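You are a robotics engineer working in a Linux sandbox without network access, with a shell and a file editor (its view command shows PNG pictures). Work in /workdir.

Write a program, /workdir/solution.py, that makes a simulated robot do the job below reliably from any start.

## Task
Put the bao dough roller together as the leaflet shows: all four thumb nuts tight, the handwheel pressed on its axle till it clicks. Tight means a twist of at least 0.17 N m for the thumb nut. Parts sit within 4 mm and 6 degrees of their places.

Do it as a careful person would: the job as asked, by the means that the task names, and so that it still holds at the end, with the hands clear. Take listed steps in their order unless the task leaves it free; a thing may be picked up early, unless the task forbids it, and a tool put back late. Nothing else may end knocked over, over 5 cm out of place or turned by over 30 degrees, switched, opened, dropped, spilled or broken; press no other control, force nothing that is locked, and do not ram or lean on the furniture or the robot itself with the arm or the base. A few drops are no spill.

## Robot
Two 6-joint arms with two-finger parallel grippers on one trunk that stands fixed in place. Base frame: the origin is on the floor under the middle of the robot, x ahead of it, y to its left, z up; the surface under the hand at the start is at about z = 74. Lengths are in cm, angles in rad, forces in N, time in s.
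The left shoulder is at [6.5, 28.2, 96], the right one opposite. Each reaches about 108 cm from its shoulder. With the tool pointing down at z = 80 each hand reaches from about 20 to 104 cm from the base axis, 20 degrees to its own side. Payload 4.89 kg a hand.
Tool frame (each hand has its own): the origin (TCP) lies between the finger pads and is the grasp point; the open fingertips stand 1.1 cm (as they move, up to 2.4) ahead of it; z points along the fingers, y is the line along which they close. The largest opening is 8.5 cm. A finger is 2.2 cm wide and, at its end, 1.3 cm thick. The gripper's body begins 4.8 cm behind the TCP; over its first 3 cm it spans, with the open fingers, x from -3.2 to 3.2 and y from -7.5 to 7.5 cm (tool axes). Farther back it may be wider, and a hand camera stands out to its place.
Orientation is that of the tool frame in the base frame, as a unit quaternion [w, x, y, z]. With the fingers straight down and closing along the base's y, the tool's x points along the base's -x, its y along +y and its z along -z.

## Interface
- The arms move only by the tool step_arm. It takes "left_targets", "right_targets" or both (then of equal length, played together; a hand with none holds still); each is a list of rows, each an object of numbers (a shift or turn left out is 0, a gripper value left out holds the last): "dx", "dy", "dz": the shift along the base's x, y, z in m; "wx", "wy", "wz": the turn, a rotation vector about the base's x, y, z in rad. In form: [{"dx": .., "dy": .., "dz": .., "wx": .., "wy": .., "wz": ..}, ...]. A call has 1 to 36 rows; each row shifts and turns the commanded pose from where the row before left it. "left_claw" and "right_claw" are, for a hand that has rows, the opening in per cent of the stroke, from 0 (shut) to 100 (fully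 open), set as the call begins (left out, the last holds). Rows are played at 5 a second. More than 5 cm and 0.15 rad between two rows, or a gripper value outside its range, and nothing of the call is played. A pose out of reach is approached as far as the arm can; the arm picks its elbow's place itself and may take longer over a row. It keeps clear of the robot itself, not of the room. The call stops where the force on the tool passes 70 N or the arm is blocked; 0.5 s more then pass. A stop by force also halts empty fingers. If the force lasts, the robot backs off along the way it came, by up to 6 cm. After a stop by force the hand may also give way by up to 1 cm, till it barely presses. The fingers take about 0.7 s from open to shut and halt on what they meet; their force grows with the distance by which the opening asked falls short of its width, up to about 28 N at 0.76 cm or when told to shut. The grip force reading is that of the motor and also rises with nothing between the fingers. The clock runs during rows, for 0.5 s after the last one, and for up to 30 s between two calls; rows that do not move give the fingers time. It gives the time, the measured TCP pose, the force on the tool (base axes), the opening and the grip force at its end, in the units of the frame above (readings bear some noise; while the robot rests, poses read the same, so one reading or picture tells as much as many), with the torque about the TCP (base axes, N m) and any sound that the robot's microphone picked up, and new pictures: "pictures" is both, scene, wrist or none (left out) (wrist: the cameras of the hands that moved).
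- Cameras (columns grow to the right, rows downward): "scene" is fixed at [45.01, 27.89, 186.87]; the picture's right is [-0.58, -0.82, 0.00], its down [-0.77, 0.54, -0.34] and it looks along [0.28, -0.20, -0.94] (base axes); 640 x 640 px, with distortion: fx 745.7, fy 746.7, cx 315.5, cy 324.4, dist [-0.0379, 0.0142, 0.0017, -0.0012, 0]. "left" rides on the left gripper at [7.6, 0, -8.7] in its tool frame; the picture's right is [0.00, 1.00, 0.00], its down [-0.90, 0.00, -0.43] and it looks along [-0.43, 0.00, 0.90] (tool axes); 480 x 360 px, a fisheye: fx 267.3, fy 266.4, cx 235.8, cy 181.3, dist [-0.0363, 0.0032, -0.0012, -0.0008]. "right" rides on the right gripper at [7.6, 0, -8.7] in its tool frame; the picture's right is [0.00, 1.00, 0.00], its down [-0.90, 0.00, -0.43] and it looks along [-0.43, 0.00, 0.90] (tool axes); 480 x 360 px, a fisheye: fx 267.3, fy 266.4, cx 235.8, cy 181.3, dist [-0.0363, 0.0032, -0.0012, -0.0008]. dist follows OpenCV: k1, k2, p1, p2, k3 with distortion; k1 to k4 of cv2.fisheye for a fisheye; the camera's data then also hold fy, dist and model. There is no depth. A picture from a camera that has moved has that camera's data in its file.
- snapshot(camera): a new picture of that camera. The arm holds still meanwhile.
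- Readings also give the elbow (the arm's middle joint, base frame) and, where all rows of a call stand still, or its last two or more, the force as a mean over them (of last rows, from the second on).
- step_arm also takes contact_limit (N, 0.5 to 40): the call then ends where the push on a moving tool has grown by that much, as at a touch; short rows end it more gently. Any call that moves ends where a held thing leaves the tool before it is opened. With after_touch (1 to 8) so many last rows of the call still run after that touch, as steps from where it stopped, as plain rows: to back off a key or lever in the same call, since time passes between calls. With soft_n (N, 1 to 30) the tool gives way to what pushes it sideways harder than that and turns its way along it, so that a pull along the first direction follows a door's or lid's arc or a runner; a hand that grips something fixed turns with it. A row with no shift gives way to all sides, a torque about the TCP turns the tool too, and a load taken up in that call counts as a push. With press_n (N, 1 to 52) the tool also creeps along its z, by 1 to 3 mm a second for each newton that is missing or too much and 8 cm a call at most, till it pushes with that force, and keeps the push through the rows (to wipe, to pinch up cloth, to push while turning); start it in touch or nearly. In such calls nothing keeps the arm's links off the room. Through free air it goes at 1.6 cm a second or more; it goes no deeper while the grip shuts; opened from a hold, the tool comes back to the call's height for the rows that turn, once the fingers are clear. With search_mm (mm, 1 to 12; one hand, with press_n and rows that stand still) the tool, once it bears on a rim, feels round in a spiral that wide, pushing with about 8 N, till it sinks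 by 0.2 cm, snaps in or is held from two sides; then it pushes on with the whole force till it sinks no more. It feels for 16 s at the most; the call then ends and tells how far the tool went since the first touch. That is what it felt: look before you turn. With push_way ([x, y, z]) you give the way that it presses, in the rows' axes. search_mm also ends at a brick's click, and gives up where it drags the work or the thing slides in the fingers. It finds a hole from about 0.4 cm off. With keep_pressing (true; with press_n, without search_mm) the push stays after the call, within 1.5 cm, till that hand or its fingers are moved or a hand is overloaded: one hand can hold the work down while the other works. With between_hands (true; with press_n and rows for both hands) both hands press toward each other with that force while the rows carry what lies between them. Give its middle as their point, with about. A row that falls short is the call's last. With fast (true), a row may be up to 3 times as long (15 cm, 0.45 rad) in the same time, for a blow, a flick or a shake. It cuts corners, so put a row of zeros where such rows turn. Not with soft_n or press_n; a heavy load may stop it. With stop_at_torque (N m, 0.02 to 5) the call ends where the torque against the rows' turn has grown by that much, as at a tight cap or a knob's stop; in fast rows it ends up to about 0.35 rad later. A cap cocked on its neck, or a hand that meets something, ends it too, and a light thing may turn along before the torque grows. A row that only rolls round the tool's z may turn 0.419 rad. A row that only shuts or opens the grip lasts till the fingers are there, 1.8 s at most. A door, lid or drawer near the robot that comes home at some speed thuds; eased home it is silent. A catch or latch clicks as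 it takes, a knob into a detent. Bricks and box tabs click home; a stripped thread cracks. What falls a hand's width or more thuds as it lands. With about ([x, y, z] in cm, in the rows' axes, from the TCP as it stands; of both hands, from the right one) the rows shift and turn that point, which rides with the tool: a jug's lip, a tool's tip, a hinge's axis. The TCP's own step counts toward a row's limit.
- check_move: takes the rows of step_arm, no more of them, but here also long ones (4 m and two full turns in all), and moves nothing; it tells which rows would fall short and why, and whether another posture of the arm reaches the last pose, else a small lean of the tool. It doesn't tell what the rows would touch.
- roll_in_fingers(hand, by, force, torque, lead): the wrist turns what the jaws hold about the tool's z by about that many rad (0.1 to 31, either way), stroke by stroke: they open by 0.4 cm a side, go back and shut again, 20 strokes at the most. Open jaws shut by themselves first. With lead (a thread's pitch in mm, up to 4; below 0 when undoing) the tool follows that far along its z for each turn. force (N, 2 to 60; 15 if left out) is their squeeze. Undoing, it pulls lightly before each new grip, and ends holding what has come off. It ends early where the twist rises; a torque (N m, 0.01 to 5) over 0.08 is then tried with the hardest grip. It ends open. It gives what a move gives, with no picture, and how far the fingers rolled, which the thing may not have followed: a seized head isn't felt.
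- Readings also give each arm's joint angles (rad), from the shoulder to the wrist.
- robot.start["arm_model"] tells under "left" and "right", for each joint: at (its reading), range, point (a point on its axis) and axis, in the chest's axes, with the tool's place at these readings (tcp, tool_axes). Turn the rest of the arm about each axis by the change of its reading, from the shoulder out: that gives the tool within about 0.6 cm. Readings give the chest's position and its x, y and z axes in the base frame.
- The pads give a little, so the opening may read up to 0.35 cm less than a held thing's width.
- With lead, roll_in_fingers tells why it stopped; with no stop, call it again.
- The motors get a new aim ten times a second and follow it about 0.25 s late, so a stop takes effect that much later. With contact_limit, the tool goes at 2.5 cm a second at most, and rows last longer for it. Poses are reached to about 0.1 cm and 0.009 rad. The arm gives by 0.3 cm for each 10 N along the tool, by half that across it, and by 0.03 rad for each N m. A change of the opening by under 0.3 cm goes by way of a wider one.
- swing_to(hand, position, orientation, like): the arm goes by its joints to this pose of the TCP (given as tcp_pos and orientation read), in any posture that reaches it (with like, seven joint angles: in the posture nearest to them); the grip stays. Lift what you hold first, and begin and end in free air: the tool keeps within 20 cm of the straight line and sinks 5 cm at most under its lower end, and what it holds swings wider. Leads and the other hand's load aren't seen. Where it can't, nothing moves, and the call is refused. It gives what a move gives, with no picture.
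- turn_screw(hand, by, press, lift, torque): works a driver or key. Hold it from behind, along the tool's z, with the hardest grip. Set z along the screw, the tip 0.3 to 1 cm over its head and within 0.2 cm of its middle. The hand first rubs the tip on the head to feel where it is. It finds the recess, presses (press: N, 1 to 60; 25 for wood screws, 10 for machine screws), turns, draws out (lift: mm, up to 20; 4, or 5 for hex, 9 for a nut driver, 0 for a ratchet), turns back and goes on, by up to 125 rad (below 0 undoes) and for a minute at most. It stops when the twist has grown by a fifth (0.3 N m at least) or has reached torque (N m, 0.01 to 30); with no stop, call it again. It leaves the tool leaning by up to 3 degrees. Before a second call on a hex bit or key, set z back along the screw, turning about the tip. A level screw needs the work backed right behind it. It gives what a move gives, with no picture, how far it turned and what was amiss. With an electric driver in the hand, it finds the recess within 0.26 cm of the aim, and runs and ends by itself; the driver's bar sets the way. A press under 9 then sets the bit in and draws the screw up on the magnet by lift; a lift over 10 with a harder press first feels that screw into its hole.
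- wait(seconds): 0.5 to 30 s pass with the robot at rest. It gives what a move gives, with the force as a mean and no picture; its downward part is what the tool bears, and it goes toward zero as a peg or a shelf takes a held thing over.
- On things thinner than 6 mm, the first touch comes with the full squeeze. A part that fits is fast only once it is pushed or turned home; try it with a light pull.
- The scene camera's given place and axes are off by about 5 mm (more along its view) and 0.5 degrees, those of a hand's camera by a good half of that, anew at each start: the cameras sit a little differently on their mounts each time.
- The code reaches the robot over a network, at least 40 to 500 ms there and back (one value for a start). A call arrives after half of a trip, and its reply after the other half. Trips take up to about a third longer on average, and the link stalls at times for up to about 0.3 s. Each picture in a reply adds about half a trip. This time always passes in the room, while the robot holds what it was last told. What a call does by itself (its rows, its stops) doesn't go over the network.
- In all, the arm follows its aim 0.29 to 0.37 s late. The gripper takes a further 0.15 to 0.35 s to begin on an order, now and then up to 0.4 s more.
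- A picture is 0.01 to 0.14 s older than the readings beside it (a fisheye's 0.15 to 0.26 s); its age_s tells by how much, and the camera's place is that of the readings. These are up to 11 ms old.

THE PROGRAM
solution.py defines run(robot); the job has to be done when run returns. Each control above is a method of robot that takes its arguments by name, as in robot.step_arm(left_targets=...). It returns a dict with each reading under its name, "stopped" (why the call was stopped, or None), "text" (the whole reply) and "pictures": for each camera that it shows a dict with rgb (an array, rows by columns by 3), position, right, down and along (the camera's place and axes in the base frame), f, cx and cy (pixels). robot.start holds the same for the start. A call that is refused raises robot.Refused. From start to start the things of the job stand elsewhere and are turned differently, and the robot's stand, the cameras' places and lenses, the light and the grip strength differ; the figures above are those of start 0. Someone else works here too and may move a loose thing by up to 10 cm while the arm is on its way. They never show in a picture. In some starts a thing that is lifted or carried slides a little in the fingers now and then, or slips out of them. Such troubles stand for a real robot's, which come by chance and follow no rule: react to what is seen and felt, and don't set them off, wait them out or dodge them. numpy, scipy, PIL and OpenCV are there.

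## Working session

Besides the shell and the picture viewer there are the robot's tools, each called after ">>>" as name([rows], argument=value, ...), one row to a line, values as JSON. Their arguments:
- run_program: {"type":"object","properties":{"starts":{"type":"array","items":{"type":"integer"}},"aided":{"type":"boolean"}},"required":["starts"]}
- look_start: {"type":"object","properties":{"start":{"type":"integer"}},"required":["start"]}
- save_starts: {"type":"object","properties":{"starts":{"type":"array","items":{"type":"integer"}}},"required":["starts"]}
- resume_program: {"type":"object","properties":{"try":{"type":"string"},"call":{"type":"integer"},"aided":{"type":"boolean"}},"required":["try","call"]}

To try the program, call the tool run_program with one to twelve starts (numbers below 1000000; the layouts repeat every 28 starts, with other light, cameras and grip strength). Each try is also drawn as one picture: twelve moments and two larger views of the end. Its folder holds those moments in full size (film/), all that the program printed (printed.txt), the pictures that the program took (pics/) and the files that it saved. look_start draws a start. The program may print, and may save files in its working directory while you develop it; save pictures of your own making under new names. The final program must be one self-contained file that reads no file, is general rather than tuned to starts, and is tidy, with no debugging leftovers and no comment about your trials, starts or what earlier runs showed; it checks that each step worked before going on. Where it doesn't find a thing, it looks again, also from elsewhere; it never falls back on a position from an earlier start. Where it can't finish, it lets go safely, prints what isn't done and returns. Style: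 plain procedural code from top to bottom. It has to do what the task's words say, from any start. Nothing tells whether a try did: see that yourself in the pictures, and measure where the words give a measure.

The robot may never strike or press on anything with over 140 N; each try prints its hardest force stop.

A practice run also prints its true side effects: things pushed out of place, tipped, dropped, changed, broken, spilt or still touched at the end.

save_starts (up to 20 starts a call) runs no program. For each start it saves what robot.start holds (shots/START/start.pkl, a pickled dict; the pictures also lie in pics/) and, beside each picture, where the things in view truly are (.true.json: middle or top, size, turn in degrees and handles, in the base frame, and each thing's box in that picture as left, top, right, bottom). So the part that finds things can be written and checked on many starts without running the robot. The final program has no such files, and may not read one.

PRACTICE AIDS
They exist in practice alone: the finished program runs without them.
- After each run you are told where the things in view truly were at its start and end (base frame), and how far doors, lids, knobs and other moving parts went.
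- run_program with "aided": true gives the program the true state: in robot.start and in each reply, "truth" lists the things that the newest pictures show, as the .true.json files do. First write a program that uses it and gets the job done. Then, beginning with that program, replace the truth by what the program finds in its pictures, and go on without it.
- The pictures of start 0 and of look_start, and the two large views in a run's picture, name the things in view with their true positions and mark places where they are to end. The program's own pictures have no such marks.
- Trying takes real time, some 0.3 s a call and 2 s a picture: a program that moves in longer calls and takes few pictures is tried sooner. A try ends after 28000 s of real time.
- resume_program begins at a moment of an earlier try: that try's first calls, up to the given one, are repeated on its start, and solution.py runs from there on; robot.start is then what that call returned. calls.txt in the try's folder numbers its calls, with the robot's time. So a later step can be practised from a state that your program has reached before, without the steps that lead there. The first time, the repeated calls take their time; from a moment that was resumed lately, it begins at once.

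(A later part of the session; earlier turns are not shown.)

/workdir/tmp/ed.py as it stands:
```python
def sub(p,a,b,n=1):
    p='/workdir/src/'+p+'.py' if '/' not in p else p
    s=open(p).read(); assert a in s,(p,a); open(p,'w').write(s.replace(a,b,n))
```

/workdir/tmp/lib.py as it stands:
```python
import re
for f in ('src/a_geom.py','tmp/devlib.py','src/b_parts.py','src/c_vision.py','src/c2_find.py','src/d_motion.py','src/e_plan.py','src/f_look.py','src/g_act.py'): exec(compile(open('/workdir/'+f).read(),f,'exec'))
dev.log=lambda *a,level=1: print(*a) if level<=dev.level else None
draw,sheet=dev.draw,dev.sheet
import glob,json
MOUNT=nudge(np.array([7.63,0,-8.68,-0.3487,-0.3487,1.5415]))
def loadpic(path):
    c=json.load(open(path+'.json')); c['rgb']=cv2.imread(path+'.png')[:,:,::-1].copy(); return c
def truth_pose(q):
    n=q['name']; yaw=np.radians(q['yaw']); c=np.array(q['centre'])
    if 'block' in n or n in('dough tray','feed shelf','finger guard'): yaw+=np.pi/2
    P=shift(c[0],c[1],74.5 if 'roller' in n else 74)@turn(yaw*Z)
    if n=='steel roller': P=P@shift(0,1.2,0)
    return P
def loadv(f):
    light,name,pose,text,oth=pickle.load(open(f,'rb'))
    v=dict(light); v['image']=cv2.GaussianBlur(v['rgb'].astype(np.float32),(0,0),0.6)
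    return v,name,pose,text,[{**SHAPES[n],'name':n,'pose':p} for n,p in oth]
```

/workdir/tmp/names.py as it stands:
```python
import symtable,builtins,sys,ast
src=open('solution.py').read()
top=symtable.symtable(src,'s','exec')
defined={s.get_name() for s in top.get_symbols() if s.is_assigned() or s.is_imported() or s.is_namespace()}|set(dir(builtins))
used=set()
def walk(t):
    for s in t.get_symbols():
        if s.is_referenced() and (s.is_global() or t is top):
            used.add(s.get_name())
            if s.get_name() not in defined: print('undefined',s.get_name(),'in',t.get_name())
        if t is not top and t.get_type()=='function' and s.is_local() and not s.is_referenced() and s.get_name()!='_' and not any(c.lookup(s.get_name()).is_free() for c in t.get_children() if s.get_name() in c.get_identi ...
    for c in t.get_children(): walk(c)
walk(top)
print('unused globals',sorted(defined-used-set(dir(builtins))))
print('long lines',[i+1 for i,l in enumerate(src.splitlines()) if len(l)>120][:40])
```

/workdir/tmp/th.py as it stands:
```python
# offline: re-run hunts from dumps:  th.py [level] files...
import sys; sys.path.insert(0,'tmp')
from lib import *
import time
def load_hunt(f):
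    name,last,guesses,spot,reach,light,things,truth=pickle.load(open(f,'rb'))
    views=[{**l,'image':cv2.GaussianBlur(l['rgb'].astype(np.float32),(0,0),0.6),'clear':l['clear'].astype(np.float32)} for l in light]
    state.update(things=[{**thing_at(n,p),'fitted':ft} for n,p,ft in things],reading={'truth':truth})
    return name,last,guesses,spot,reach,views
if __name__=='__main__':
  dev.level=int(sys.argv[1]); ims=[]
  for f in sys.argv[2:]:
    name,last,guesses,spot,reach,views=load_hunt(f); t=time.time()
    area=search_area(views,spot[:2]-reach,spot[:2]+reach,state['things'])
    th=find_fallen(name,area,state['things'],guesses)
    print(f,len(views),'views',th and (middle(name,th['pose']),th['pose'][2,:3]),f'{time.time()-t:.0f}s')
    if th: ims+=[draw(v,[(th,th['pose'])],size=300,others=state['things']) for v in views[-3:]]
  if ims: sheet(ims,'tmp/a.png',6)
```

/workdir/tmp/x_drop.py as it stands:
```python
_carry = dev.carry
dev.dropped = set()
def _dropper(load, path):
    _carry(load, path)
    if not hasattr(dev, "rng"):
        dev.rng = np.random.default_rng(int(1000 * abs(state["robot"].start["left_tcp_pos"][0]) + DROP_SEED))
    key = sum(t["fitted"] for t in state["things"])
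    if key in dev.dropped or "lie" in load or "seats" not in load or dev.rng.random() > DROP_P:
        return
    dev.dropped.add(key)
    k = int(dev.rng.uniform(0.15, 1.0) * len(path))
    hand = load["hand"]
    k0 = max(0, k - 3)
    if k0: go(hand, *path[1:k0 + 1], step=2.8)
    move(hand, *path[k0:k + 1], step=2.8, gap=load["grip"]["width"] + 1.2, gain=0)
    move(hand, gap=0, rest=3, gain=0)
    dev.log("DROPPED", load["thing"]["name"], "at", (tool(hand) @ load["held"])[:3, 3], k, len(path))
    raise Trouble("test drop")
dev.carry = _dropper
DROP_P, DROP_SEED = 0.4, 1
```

View /workdir/tmp/a.png

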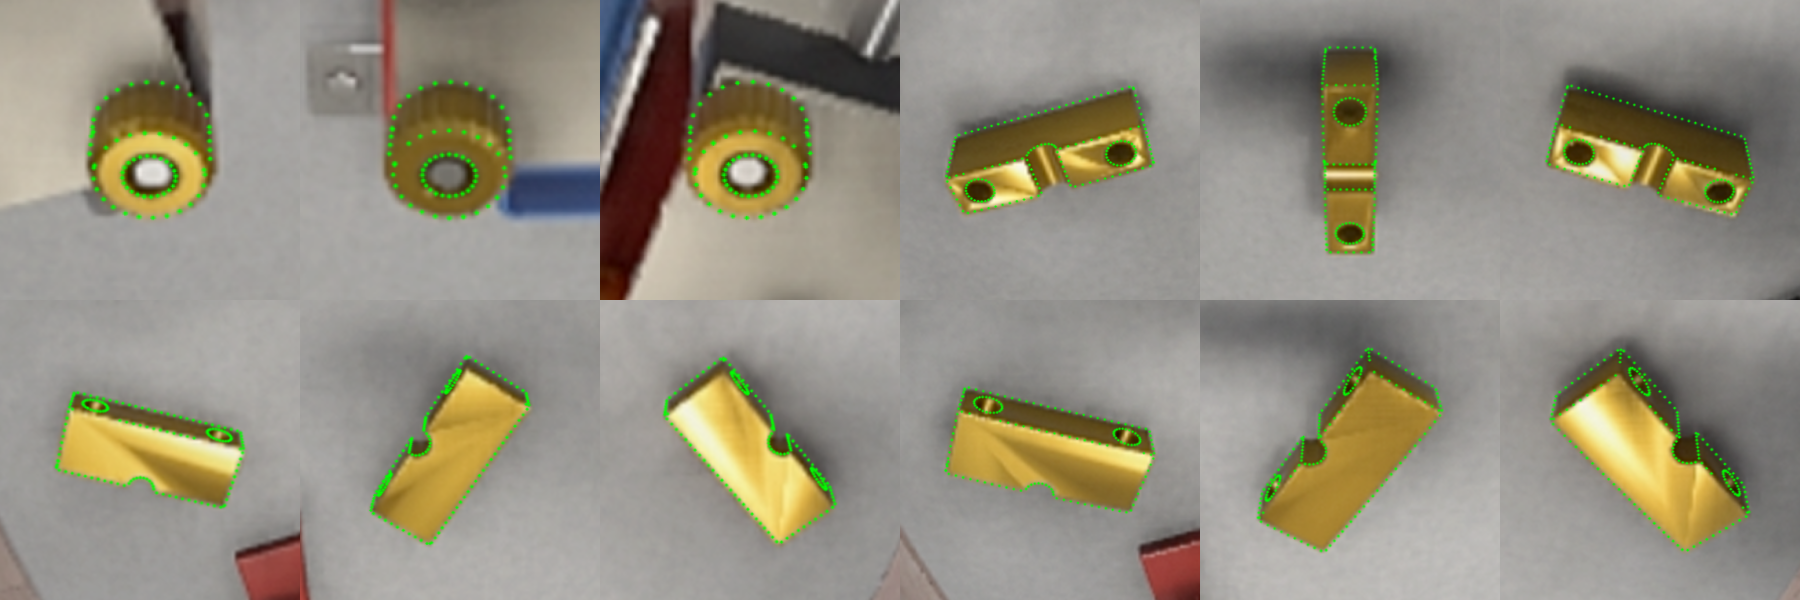

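>>> run_program(starts=[2,4,6,8,10,11,12], aided=true)

```text
start 2: the program ran to its end; ended at 1758 s after 281 calls; force stops 0; side effects: none; picture: runs/028_start2/film.png
truly, at the start (base frame, cm): brass block middle [70.3, 22.9, 75.3], turned 36.0 degrees; brass block middle [66.3, 38.7, 75.3], turned -41.0 degrees; white block middle [59.1, -0.8, 76.0], turned -7.0 degrees; white block middle [80.6, 33.6, 76.0], turned -86.0 degrees; black block middle [65.6, 13.3, 75.2], turned -69.0 degrees; black block middle [89.9, 19.3, 75.2], turned -93.0 degrees; wooden roller middle [64.5, -16.2, 76.3], turned -20.0 degrees; steel roller middle [70.3, -19.6, 76.3], turned -20.0 degrees; finger guard middle [82.2, -18.9, 75.0], turned 84.0 degrees; feed shelf middle [92.6, 37.5, 75.0], turned -76.0 degrees; dough tray middle [93.8, 9.3, 75.1], turned 167.0 degrees; thumb nut middle [81.9, 22.4, 74.7], turned -173.0 degrees; thumb nut middle [92.0, 23.3, 74.7], turned -164.0 degrees; thumb nut middle [90.2, -0.5, 74.7], turned 95.0 degrees; thumb nut middle [96.2, -18.0, 74.7], turned -157.0 degrees; handwheel middle [95.2, -11.3, 76.1], turned -166.0 degrees
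truly, at the end (base frame, cm): brass block middle [70.3, 22.9, 75.3], turned 36.0 degrees; brass block middle [66.3, 38.7, 75.3], turned -41.0 degrees; white block middle [59.1, -0.8, 76.0], turned -7.0 degrees; white block middle [80.6, 33.6, 76.0], turned -86.0 degrees; black block middle [65.6, 13.3, 75.2], turned -69.0 degrees; black block middle [89.9, 19.3, 75.2], turned -93.0 degrees; wooden roller middle [64.5, -16.2, 76.3], turned -20.0 degrees; steel roller middle [70.3, -19.6, 76.3], turned -20.0 degrees; finger guard middle [82.2, -18.9, 75.0], turned 84.0 degrees; feed shelf middle [77.8, 18.3, 77.6], turned -114.0 degrees; dough tray middle [81.9, 2.0, 75.9], turned 90.0 degrees; thumb nut middle [82.1, 22.1, 74.7], turned -167.0 degrees; thumb nut middle [92.0, 23.3, 74.7], turned -164.0 degrees; thumb nut middle [90.2, -0.5, 74.7], turned 95.0 degrees; thumb nut middle [96.2, -18.0, 74.7], turned -157.0 degrees; handwheel middle [95.2, -11.3, 76.1], turned -166.0 degrees
test drop
no feed shelf is to be seen
no feed shelf is to be seen
no feed shelf is to be seen
no feed shelf is to be seen
no feed shelf is to be seen
there is no way to take the fallen feed shelf
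Not fitted: feed shelf, brass block, brass block, wooden roller, white block, white block, steel roller, black block, black block, finger guard, thumb nut, thumb nut, thumb nut, thumb nut, handwheel

start 4: the program ran to its end; ended at 3103 s after 707 calls; force stops 0; side effects: none; picture: runs/028_start4/film.png
truly, at the start (base frame, cm): brass block middle [63.9, 35.8, 75.3], turned -6.0 degrees; brass block middle [84.0, 28.7, 75.3], turned -68.0 degrees; white block middle [90.9, 42.9, 76.0], turned -22.0 degrees; white block middle [58.9, 6.8, 76.0], turned 3.0 degrees; black block middle [61.3, 50.0, 75.2], turned 106.0 degrees; black block middle [63.6, 29.1, 75.2], turned -105.0 degrees; wooden roller middle [60.8, -10.8, 76.3], turned -5.0 degrees; steel roller middle [67.2, -12.6, 76.3], turned -5.0 degrees; finger guard middle [81.8, -28.3, 75.0], turned -96.0 degrees; feed shelf middle [76.9, 44.7, 75.0], turned -16.0 degrees; dough tray middle [94.9, 20.8, 75.1], turned -54.0 degrees; thumb nut middle [93.5, -0.8, 74.7], turned -133.0 degrees; thumb nut middle [91.6, 34.6, 74.7], turned 4.0 degrees; thumb nut middle [86.0, -9.5, 74.7], turned 40.0 degrees; thumb nut middle [89.9, 6.7, 74.7], turned 72.0 degrees; handwheel middle [79.4, -6.4, 76.1], turned 72.0 degrees
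truly, at the end (base frame, cm): brass block middle [74.6, 5.0, 76.1], turned -91.0 degrees; brass block middle [74.5, 19.0, 76.1], turned -89.0 degrees; white block middle [74.4, 4.9, 79.4], turned 90.0 degrees; white block middle [74.4, 19.0, 79.4], turned 90.0 degrees; black block middle [74.4, 5.0, 82.6], turned 90.0 degrees; black block middle [74.4, 19.0, 82.6], turned 90.0 degrees; wooden roller middle [74.5, 12.1, 77.4], turned 0.0 degrees; steel roller middle [74.4, 10.9, 81.4], turned 0.0 degrees; finger guard middle [74.6, 12.0, 84.8], turned -90.0 degrees; feed shelf middle [67.3, 12.1, 79.6], turned -90.0 degrees; dough tray middle [82.0, 12.1, 75.9], turned -90.0 degrees; thumb nut middle [76.9, 5.0, 84.9], turned 134.0 degrees; thumb nut middle [76.9, 19.0, 84.9], turned -17.0 degrees; thumb nut middle [72.1, 5.0, 84.9], turned 8.0 degrees; thumb nut middle [72.1, 19.0, 84.9], turned 52.0 degrees; handwheel middle [74.5, 0.7, 81.4], turned 1.0 degrees
test drop
test drop
test drop
test drop
the right hand was stopped: out of reach
test drop
test drop
test drop
The roller is put together.

start 6: the program ran to its end; ended at 2242 s after 487 calls; force stops 0; side effects: dr lower on the floor; picture: runs/028_start6/film.png
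truly, at the start (base frame, cm): brass block middle [95.0, 17.6, 75.3], turned -66.0 degrees; brass block middle [63.7, 29.4, 75.3], turned 87.0 degrees; white block middle [82.5, 31.7, 76.0], turned -18.0 degrees; white block middle [73.5, 13.4, 76.0], turned -19.0 degrees; black block middle [69.1, 23.5, 75.2], turned 103.0 degrees; black block middle [80.7, 8.7, 75.2], turned 107.0 degrees; wooden roller middle [60.4, -32.2, 76.3], turned -2.0 degrees; steel roller middle [67.0, -33.7, 76.3], turned -2.0 degrees; finger guard middle [77.4, -30.5, 75.0], turned -86.0 degrees; feed shelf middle [98.7, 28.7, 75.0], turned 89.0 degrees; dough tray middle [94.2, 3.7, 75.1], turned -96.0 degrees; thumb nut middle [86.4, 19.1, 74.7], turned -15.0 degrees; thumb nut middle [92.9, -24.9, 74.7], turned 99.0 degrees; thumb nut middle [92.7, -11.6, 74.7], turned -151.0 degrees; thumb nut middle [84.5, -36.3, 74.7], turned 99.0 degrees; handwheel middle [89.6, -44.2, 76.1], turned -79.0 degrees
truly, at the end (base frame, cm): brass block middle [74.5, 4.0, 76.1], turned 90.0 degrees; brass block middle [74.6, -9.9, 76.1], turned 91.0 degrees; white block middle [82.5, 31.7, 76.0], turned -18.0 degrees; white block middle [73.4, 13.4, 76.0], turned -21.0 degrees; black block middle [69.1, 23.5, 75.2], turned 103.0 degrees; black block middle [81.2, 8.5, 75.2], turned 124.0 degrees; wooden roller middle [20.5, -38.9, 1.8], turned 101.0 degrees; steel roller middle [67.0, -33.7, 76.3], turned -2.0 degrees; finger guard middle [77.4, -30.5, 75.0], turned -86.0 degrees; feed shelf middle [67.5, -2.9, 79.6], turned 90.0 degrees; dough tray middle [81.9, -3.0, 75.9], turned 90.0 degrees; thumb nut middle [86.4, 19.1, 74.7], turned -15.0 degrees; thumb nut middle [92.9, -24.9, 74.7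], turned 99.0 degrees; thumb nut middle [92.7, -11.6, 74.7], turned -151.0 degrees; thumb nut middle [84.5, -36.3, 74.7], turned 99.0 degrees; handwheel middle [89.6, -44.2, 76.1], turned -79.0 degrees
test drop
test drop
test drop
test drop
test drop
no wooden roller is to be seen
no wooden roller is to be seen
no wooden roller is to be seen
no wooden roller is to be seen
no wooden roller is to be seen
no wooden roller is to be seen
Not fitted: wooden roller, white block, white block, steel roller, black block, black block, finger guard, thumb nut, thumb nut, thumb nut, thumb nut, handwheel

start 8: the program ran to its end; ended at 1843 s after 272 calls; force stops 0; side effects: none; picture: runs/028_start8/film.png
truly, at the start (base frame, cm): brass block middle [93.7, 3.9, 75.3], turned 82.0 degrees; brass block middle [75.4, 26.1, 75.3], turned -74.0 degrees; white block middle [61.5, 18.8, 76.0], turned -81.0 degrees; white block middle [59.0, 26.2, 76.0], turned 13.0 degrees; black block middle [70.4, 33.8, 75.2], turned 7.0 degrees; black block middle [84.0, 25.4, 75.2], turned 103.0 degrees; wooden roller middle [63.8, -18.5, 76.3], turned 7.0 degrees; steel roller middle [70.5, -18.9, 76.3], turned 7.0 degrees; finger guard middle [80.0, -21.1, 75.0], turned -96.0 degrees; feed shelf middle [84.2, 36.5, 75.0], turned -127.0 degrees; dough tray middle [94.4, 13.6, 75.1], turned 116.0 degrees; thumb nut middle [77.8, -7.2, 74.7], turned -83.0 degrees; thumb nut middle [69.1, 19.7, 74.7], turned 152.0 degrees; thumb nut middle [73.6, -6.1, 74.7], turned 91.0 degrees; thumb nut middle [88.1, -21.4, 74.7], turned 167.0 degrees; handwheel middle [92.9, -36.1, 76.1], turned -147.0 degrees
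truly, at the end (base frame, cm): brass block middle [93.7, 3.9, 75.3], turned 82.0 degrees; brass block middle [75.4, 26.1, 75.3], turned -74.0 degrees; white block middle [61.4, 19.1, 76.0], turned -81.0 degrees; white block middle [59.0, 26.2, 76.0], turned 13.0 degrees; black block middle [70.4, 33.8, 75.2], turned 7.0 degrees; black block middle [84.0, 25.4, 75.2], turned 103.0 degrees; wooden roller middle [63.8, -18.5, 76.3], turned 7.0 degrees; steel roller middle [70.5, -18.9, 76.3], turned 7.0 degrees; finger guard middle [80.0, -21.1, 75.0], turned -96.0 degrees; feed shelf middle [68.0, 17.0, 77.1], turned -160.0 degrees; dough tray middle [82.1, 6.9, 75.9], turned 90.0 degrees; thumb nut middle [77.8, -7.2, 74.7], turned -83.0 degrees; thumb nut middle [68.4, 20.8, 74.7], turned 140.0 degrees; thumb nut middle [73.6, -6.1, 74.7], turned 91.0 degrees; thumb nut middle [88.1, -21.4, 74.7], turned 167.0 degrees; handwheel middle [92.9, -36.1, 76.1], turned -147.0 degrees
test drop
there is no way to take the fallen feed shelf
there is no way to take the fallen feed shelf
the fingers missed the feed shelf
no feed shelf is to be seen
there is no way to take the fallen feed shelf
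there is no way to take the fallen feed shelf
Not fitted: feed shelf, brass block, brass block, wooden roller, white block, white block, steel roller, black block, black block, finger guard, thumb nut, thumb nut, thumb nut, thumb nut, handwheel

start 10: the program ran to its end; ended at 2836 s after 662 calls; force stops 0; side effects: none; picture: runs/028_start10/film.png
truly, at the start (base frame, cm): brass block middle [91.9, -3.4, 75.3], turned -78.0 degrees; brass block middle [71.4, 27.3, 75.3], turned -111.0 degrees; white block middle [79.1, 12.2, 76.0], turned -106.0 degrees; white block middle [60.1, 28.3, 76.0], turned 72.0 degrees; black block middle [62.1, 18.7, 75.2], turned -148.0 degrees; black block middle [70.1, 14.2, 75.2], turned -149.0 degrees; wooden roller middle [60.4, -25.8, 76.3], turned -10.0 degrees; steel roller middle [66.7, -28.1, 76.3], turned -10.0 degrees; finger guard middle [88.2, -36.7, 75.0], turned -101.0 degrees; feed shelf middle [84.0, 24.6, 75.0], turned -173.0 degrees; dough tray middle [93.9, 12.3, 75.1], turned -47.0 degrees; thumb nut middle [90.8, -9.6, 74.7], turned 127.0 degrees; thumb nut middle [60.3, -10.8, 74.7], turned -167.0 degrees; thumb nut middle [84.9, -24.5, 74.7], turned 55.0 degrees; thumb nut middle [85.9, -17.6, 74.7], turned -94.0 degrees; handwheel middle [94.5, -23.8, 76.1], turned 0.0 degrees
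truly, at the end (base frame, cm): brass block middle [74.4, 4.0, 76.1], turned -90.0 degrees; brass block middle [74.6, -10.0, 76.1], turned -91.0 degrees; white block middle [74.6, 4.0, 79.4], turned -90.0 degrees; white block middle [74.5, -10.0, 79.4], turned 90.0 degrees; black block middle [74.5, -10.0, 82.6], turned -90.0 degrees; black block middle [74.5, 4.0, 82.6], turned -90.0 degrees; wooden roller middle [74.5, -3.1, 77.4], turned 0.0 degrees; steel roller middle [74.5, -4.1, 81.4], turned 0.0 degrees; finger guard middle [74.5, -3.0, 84.8], turned -90.0 degrees; feed shelf middle [67.3, -3.0, 79.6], turned -90.0 degrees; dough tray middle [81.9, -2.9, 75.9], turned -90.0 degrees; thumb nut middle [76.9, 4.0, 84.9], turned 118.0 degrees; thumb nut middle [72.1, 4.0, 84.9], turned -17.0 degrees; thumb nut middle [76.9, -10.0, 84.9], turned 19.0 degrees; thumb nut middle [72.1, -10.0, 84.9], turned 41.0 degrees; handwheel middle [74.6, -14.2, 81.4], turned 1.0 degrees
test drop
the left hand was stopped: out of reach
test drop
test drop
test drop
the fingers missed the thumb nut
the fingers missed the thumb nut
The roller is put together.

start 11: the program ran to its end; ended at 578 s after 172 calls; force stops 0; side effects: none; picture: runs/028_start11/film.png
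truly, at the start (base frame, cm): brass block middle [75.4, 35.4, 75.3], turned -118.0 degrees; brass block middle [75.6, 22.1, 75.3], turned 10.0 degrees; white block middle [62.6, 20.8, 76.0], turned -41.0 degrees; white block middle [96.8, 30.5, 76.0], turned -171.0 degrees; black block middle [62.1, 32.6, 75.2], turned 73.0 degrees; black block middle [58.9, 8.1, 75.2], turned 29.0 degrees; wooden roller middle [63.6, -26.7, 76.3], turned -11.0 degrees; steel roller middle [69.9, -29.2, 76.3], turned -11.0 degrees; finger guard middle [84.5, -22.2, 75.0], turned 95.0 degrees; feed shelf middle [85.7, 33.3, 75.0], turned -99.0 degrees; dough tray middle [94.4, 12.8, 75.1], turned 123.0 degrees; thumb nut middle [76.3, -13.6, 74.7], turned 148.0 degrees; thumb nut middle [83.3, 18.0, 74.7], turned -176.0 degrees; thumb nut middle [104.4, -23.8, 74.7], turned 9.0 degrees; thumb nut middle [97.6, -21.5, 74.7], turned 113.0 degrees; handwheel middle [93.4, -29.1, 76.1], turned 180.0 degrees
truly, at the end (base frame, cm): brass block middle [74.5, -5.0, 76.1], turned -90.0 degrees; brass block middle [74.5, 9.0, 76.1], turned 90.0 degrees; white block middle [62.6, 20.8, 76.0], turned -41.0 degrees; white block middle [96.8, 30.5, 76.0], turned -171.0 degrees; black block middle [62.1, 32.6, 75.2], turned 73.0 degrees; black block middle [58.9, 8.1, 75.2], turned 29.0 degrees; wooden roller middle [64.7, -21.7, 76.3], turned -15.0 degrees; steel roller middle [69.9, -29.2, 76.3], turned -12.0 degrees; finger guard middle [84.5, -22.2, 75.0], turned 95.0 degrees; feed shelf middle [67.5, 2.0, 79.6], turned -90.0 degrees; dough tray middle [82.0, 2.0, 75.9], turned 90.0 degrees; thumb nut middle [76.3, -13.6, 74.7], turned 148.0 degrees; thumb nut middle [83.3, 18.0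, 74.7], turned -176.0 degrees; thumb nut middle [104.4, -23.8, 74.7], turned 9.0 degrees; thumb nut middle [97.6, -21.5, 74.7], turned 113.0 degrees; handwheel middle [93.4, -29.1, 76.1], turned 180.0 degrees
test drop
there is no way to take the wooden roller
there is no way to take the wooden roller
there is no way to take the wooden roller
there is no way to take the wooden roller
there is no way to take the wooden roller
there is no way to take the wooden roller
Not fitted: wooden roller, white block, white block, steel roller, black block, black block, finger guard, thumb nut, thumb nut, thumb nut, thumb nut, handwheel

start 12: the program ran to its end; ended at 2997 s after 635 calls; force stops 0; side effects: none; picture: runs/028_start12/film.png
truly, at the start (base frame, cm): brass block middle [92.7, 20.9, 75.3], turned 83.0 degrees; brass block middle [63.6, 14.1, 75.3], turned 82.0 degrees; white block middle [65.9, 29.3, 76.0], turned -98.0 degrees; white block middle [62.0, 36.8, 76.0], turned -74.0 degrees; black block middle [72.7, 22.1, 75.2], turned -103.0 degrees; black block middle [91.3, 14.8, 75.2], turned 52.0 degrees; wooden roller middle [63.7, -17.6, 76.3], turned -3.0 degrees; steel roller middle [70.3, -19.2, 76.3], turned -3.0 degrees; finger guard middle [80.6, -26.5, 75.0], turned -78.0 degrees; feed shelf middle [87.6, 34.3, 75.0], turned 21.0 degrees; dough tray middle [93.0, 2.0, 75.1], turned 87.0 degrees; thumb nut middle [83.7, 16.6, 74.7], turned -75.0 degrees; thumb nut middle [75.0, 14.4, 74.7], turned 65.0 degrees; thumb nut middle [87.5, -14.7, 74.7], turned -166.0 degrees; thumb nut middle [89.3, -30.4, 74.7], turned -105.0 degrees; handwheel middle [96.4, -24.9, 76.1], turned -20.0 degrees
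truly, at the end (base frame, cm): brass block middle [74.6, -5.0, 76.1], turned 91.0 degrees; brass block middle [74.5, 9.0, 76.1], turned 90.0 degrees; white block middle [65.9, 29.3, 76.0], turned -98.0 degrees; white block middle [62.0, 36.8, 76.0], turned -74.0 degrees; black block middle [72.6, 22.0, 75.2], turned -104.0 degrees; black block middle [91.3, 14.8, 75.2], turned 52.0 degrees; wooden roller middle [63.7, -17.6, 76.3], turned -3.0 degrees; steel roller middle [70.3, -19.2, 76.3], turned -3.0 degrees; finger guard middle [80.6, -26.5, 75.0], turned -78.0 degrees; feed shelf middle [67.5, 1.9, 79.6], turned 90.0 degrees; dough tray middle [81.9, 2.0, 75.9], turned 90.0 degrees; thumb nut middle [83.7, 16.6, 74.7], turned -75.0 degrees; thumb nut middle [75.0, 14.4, 74.7], turned 65.0 degrees; thumb nut middle [87.5, -14.7, 74.7], turned -166.0 degrees; thumb nut middle [89.3, -30.4, 74.7], turned -105.0 degrees; handwheel middle [96.4, -24.9, 76.1], turned -20.0 degrees
the left hand was stopped: out of reach
there is no way to take the fallen dough tray
there is no way to take the fallen dough tray
test drop
the left hand was stopped: out of reach
the right hand was stopped: out of reach
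no wooden roller is to be seen
no wooden roller is to be seen
no wooden roller is to be seen
no wooden roller is to be seen
no wooden roller is to be seen
no wooden roller is to be seen
no wooden roller is to be seen
Not fitted: wooden roller, white block, white block, steel roller, black block, black block, finger guard, thumb nut, thumb nut, thumb nut, thumb nut, handwheel
```

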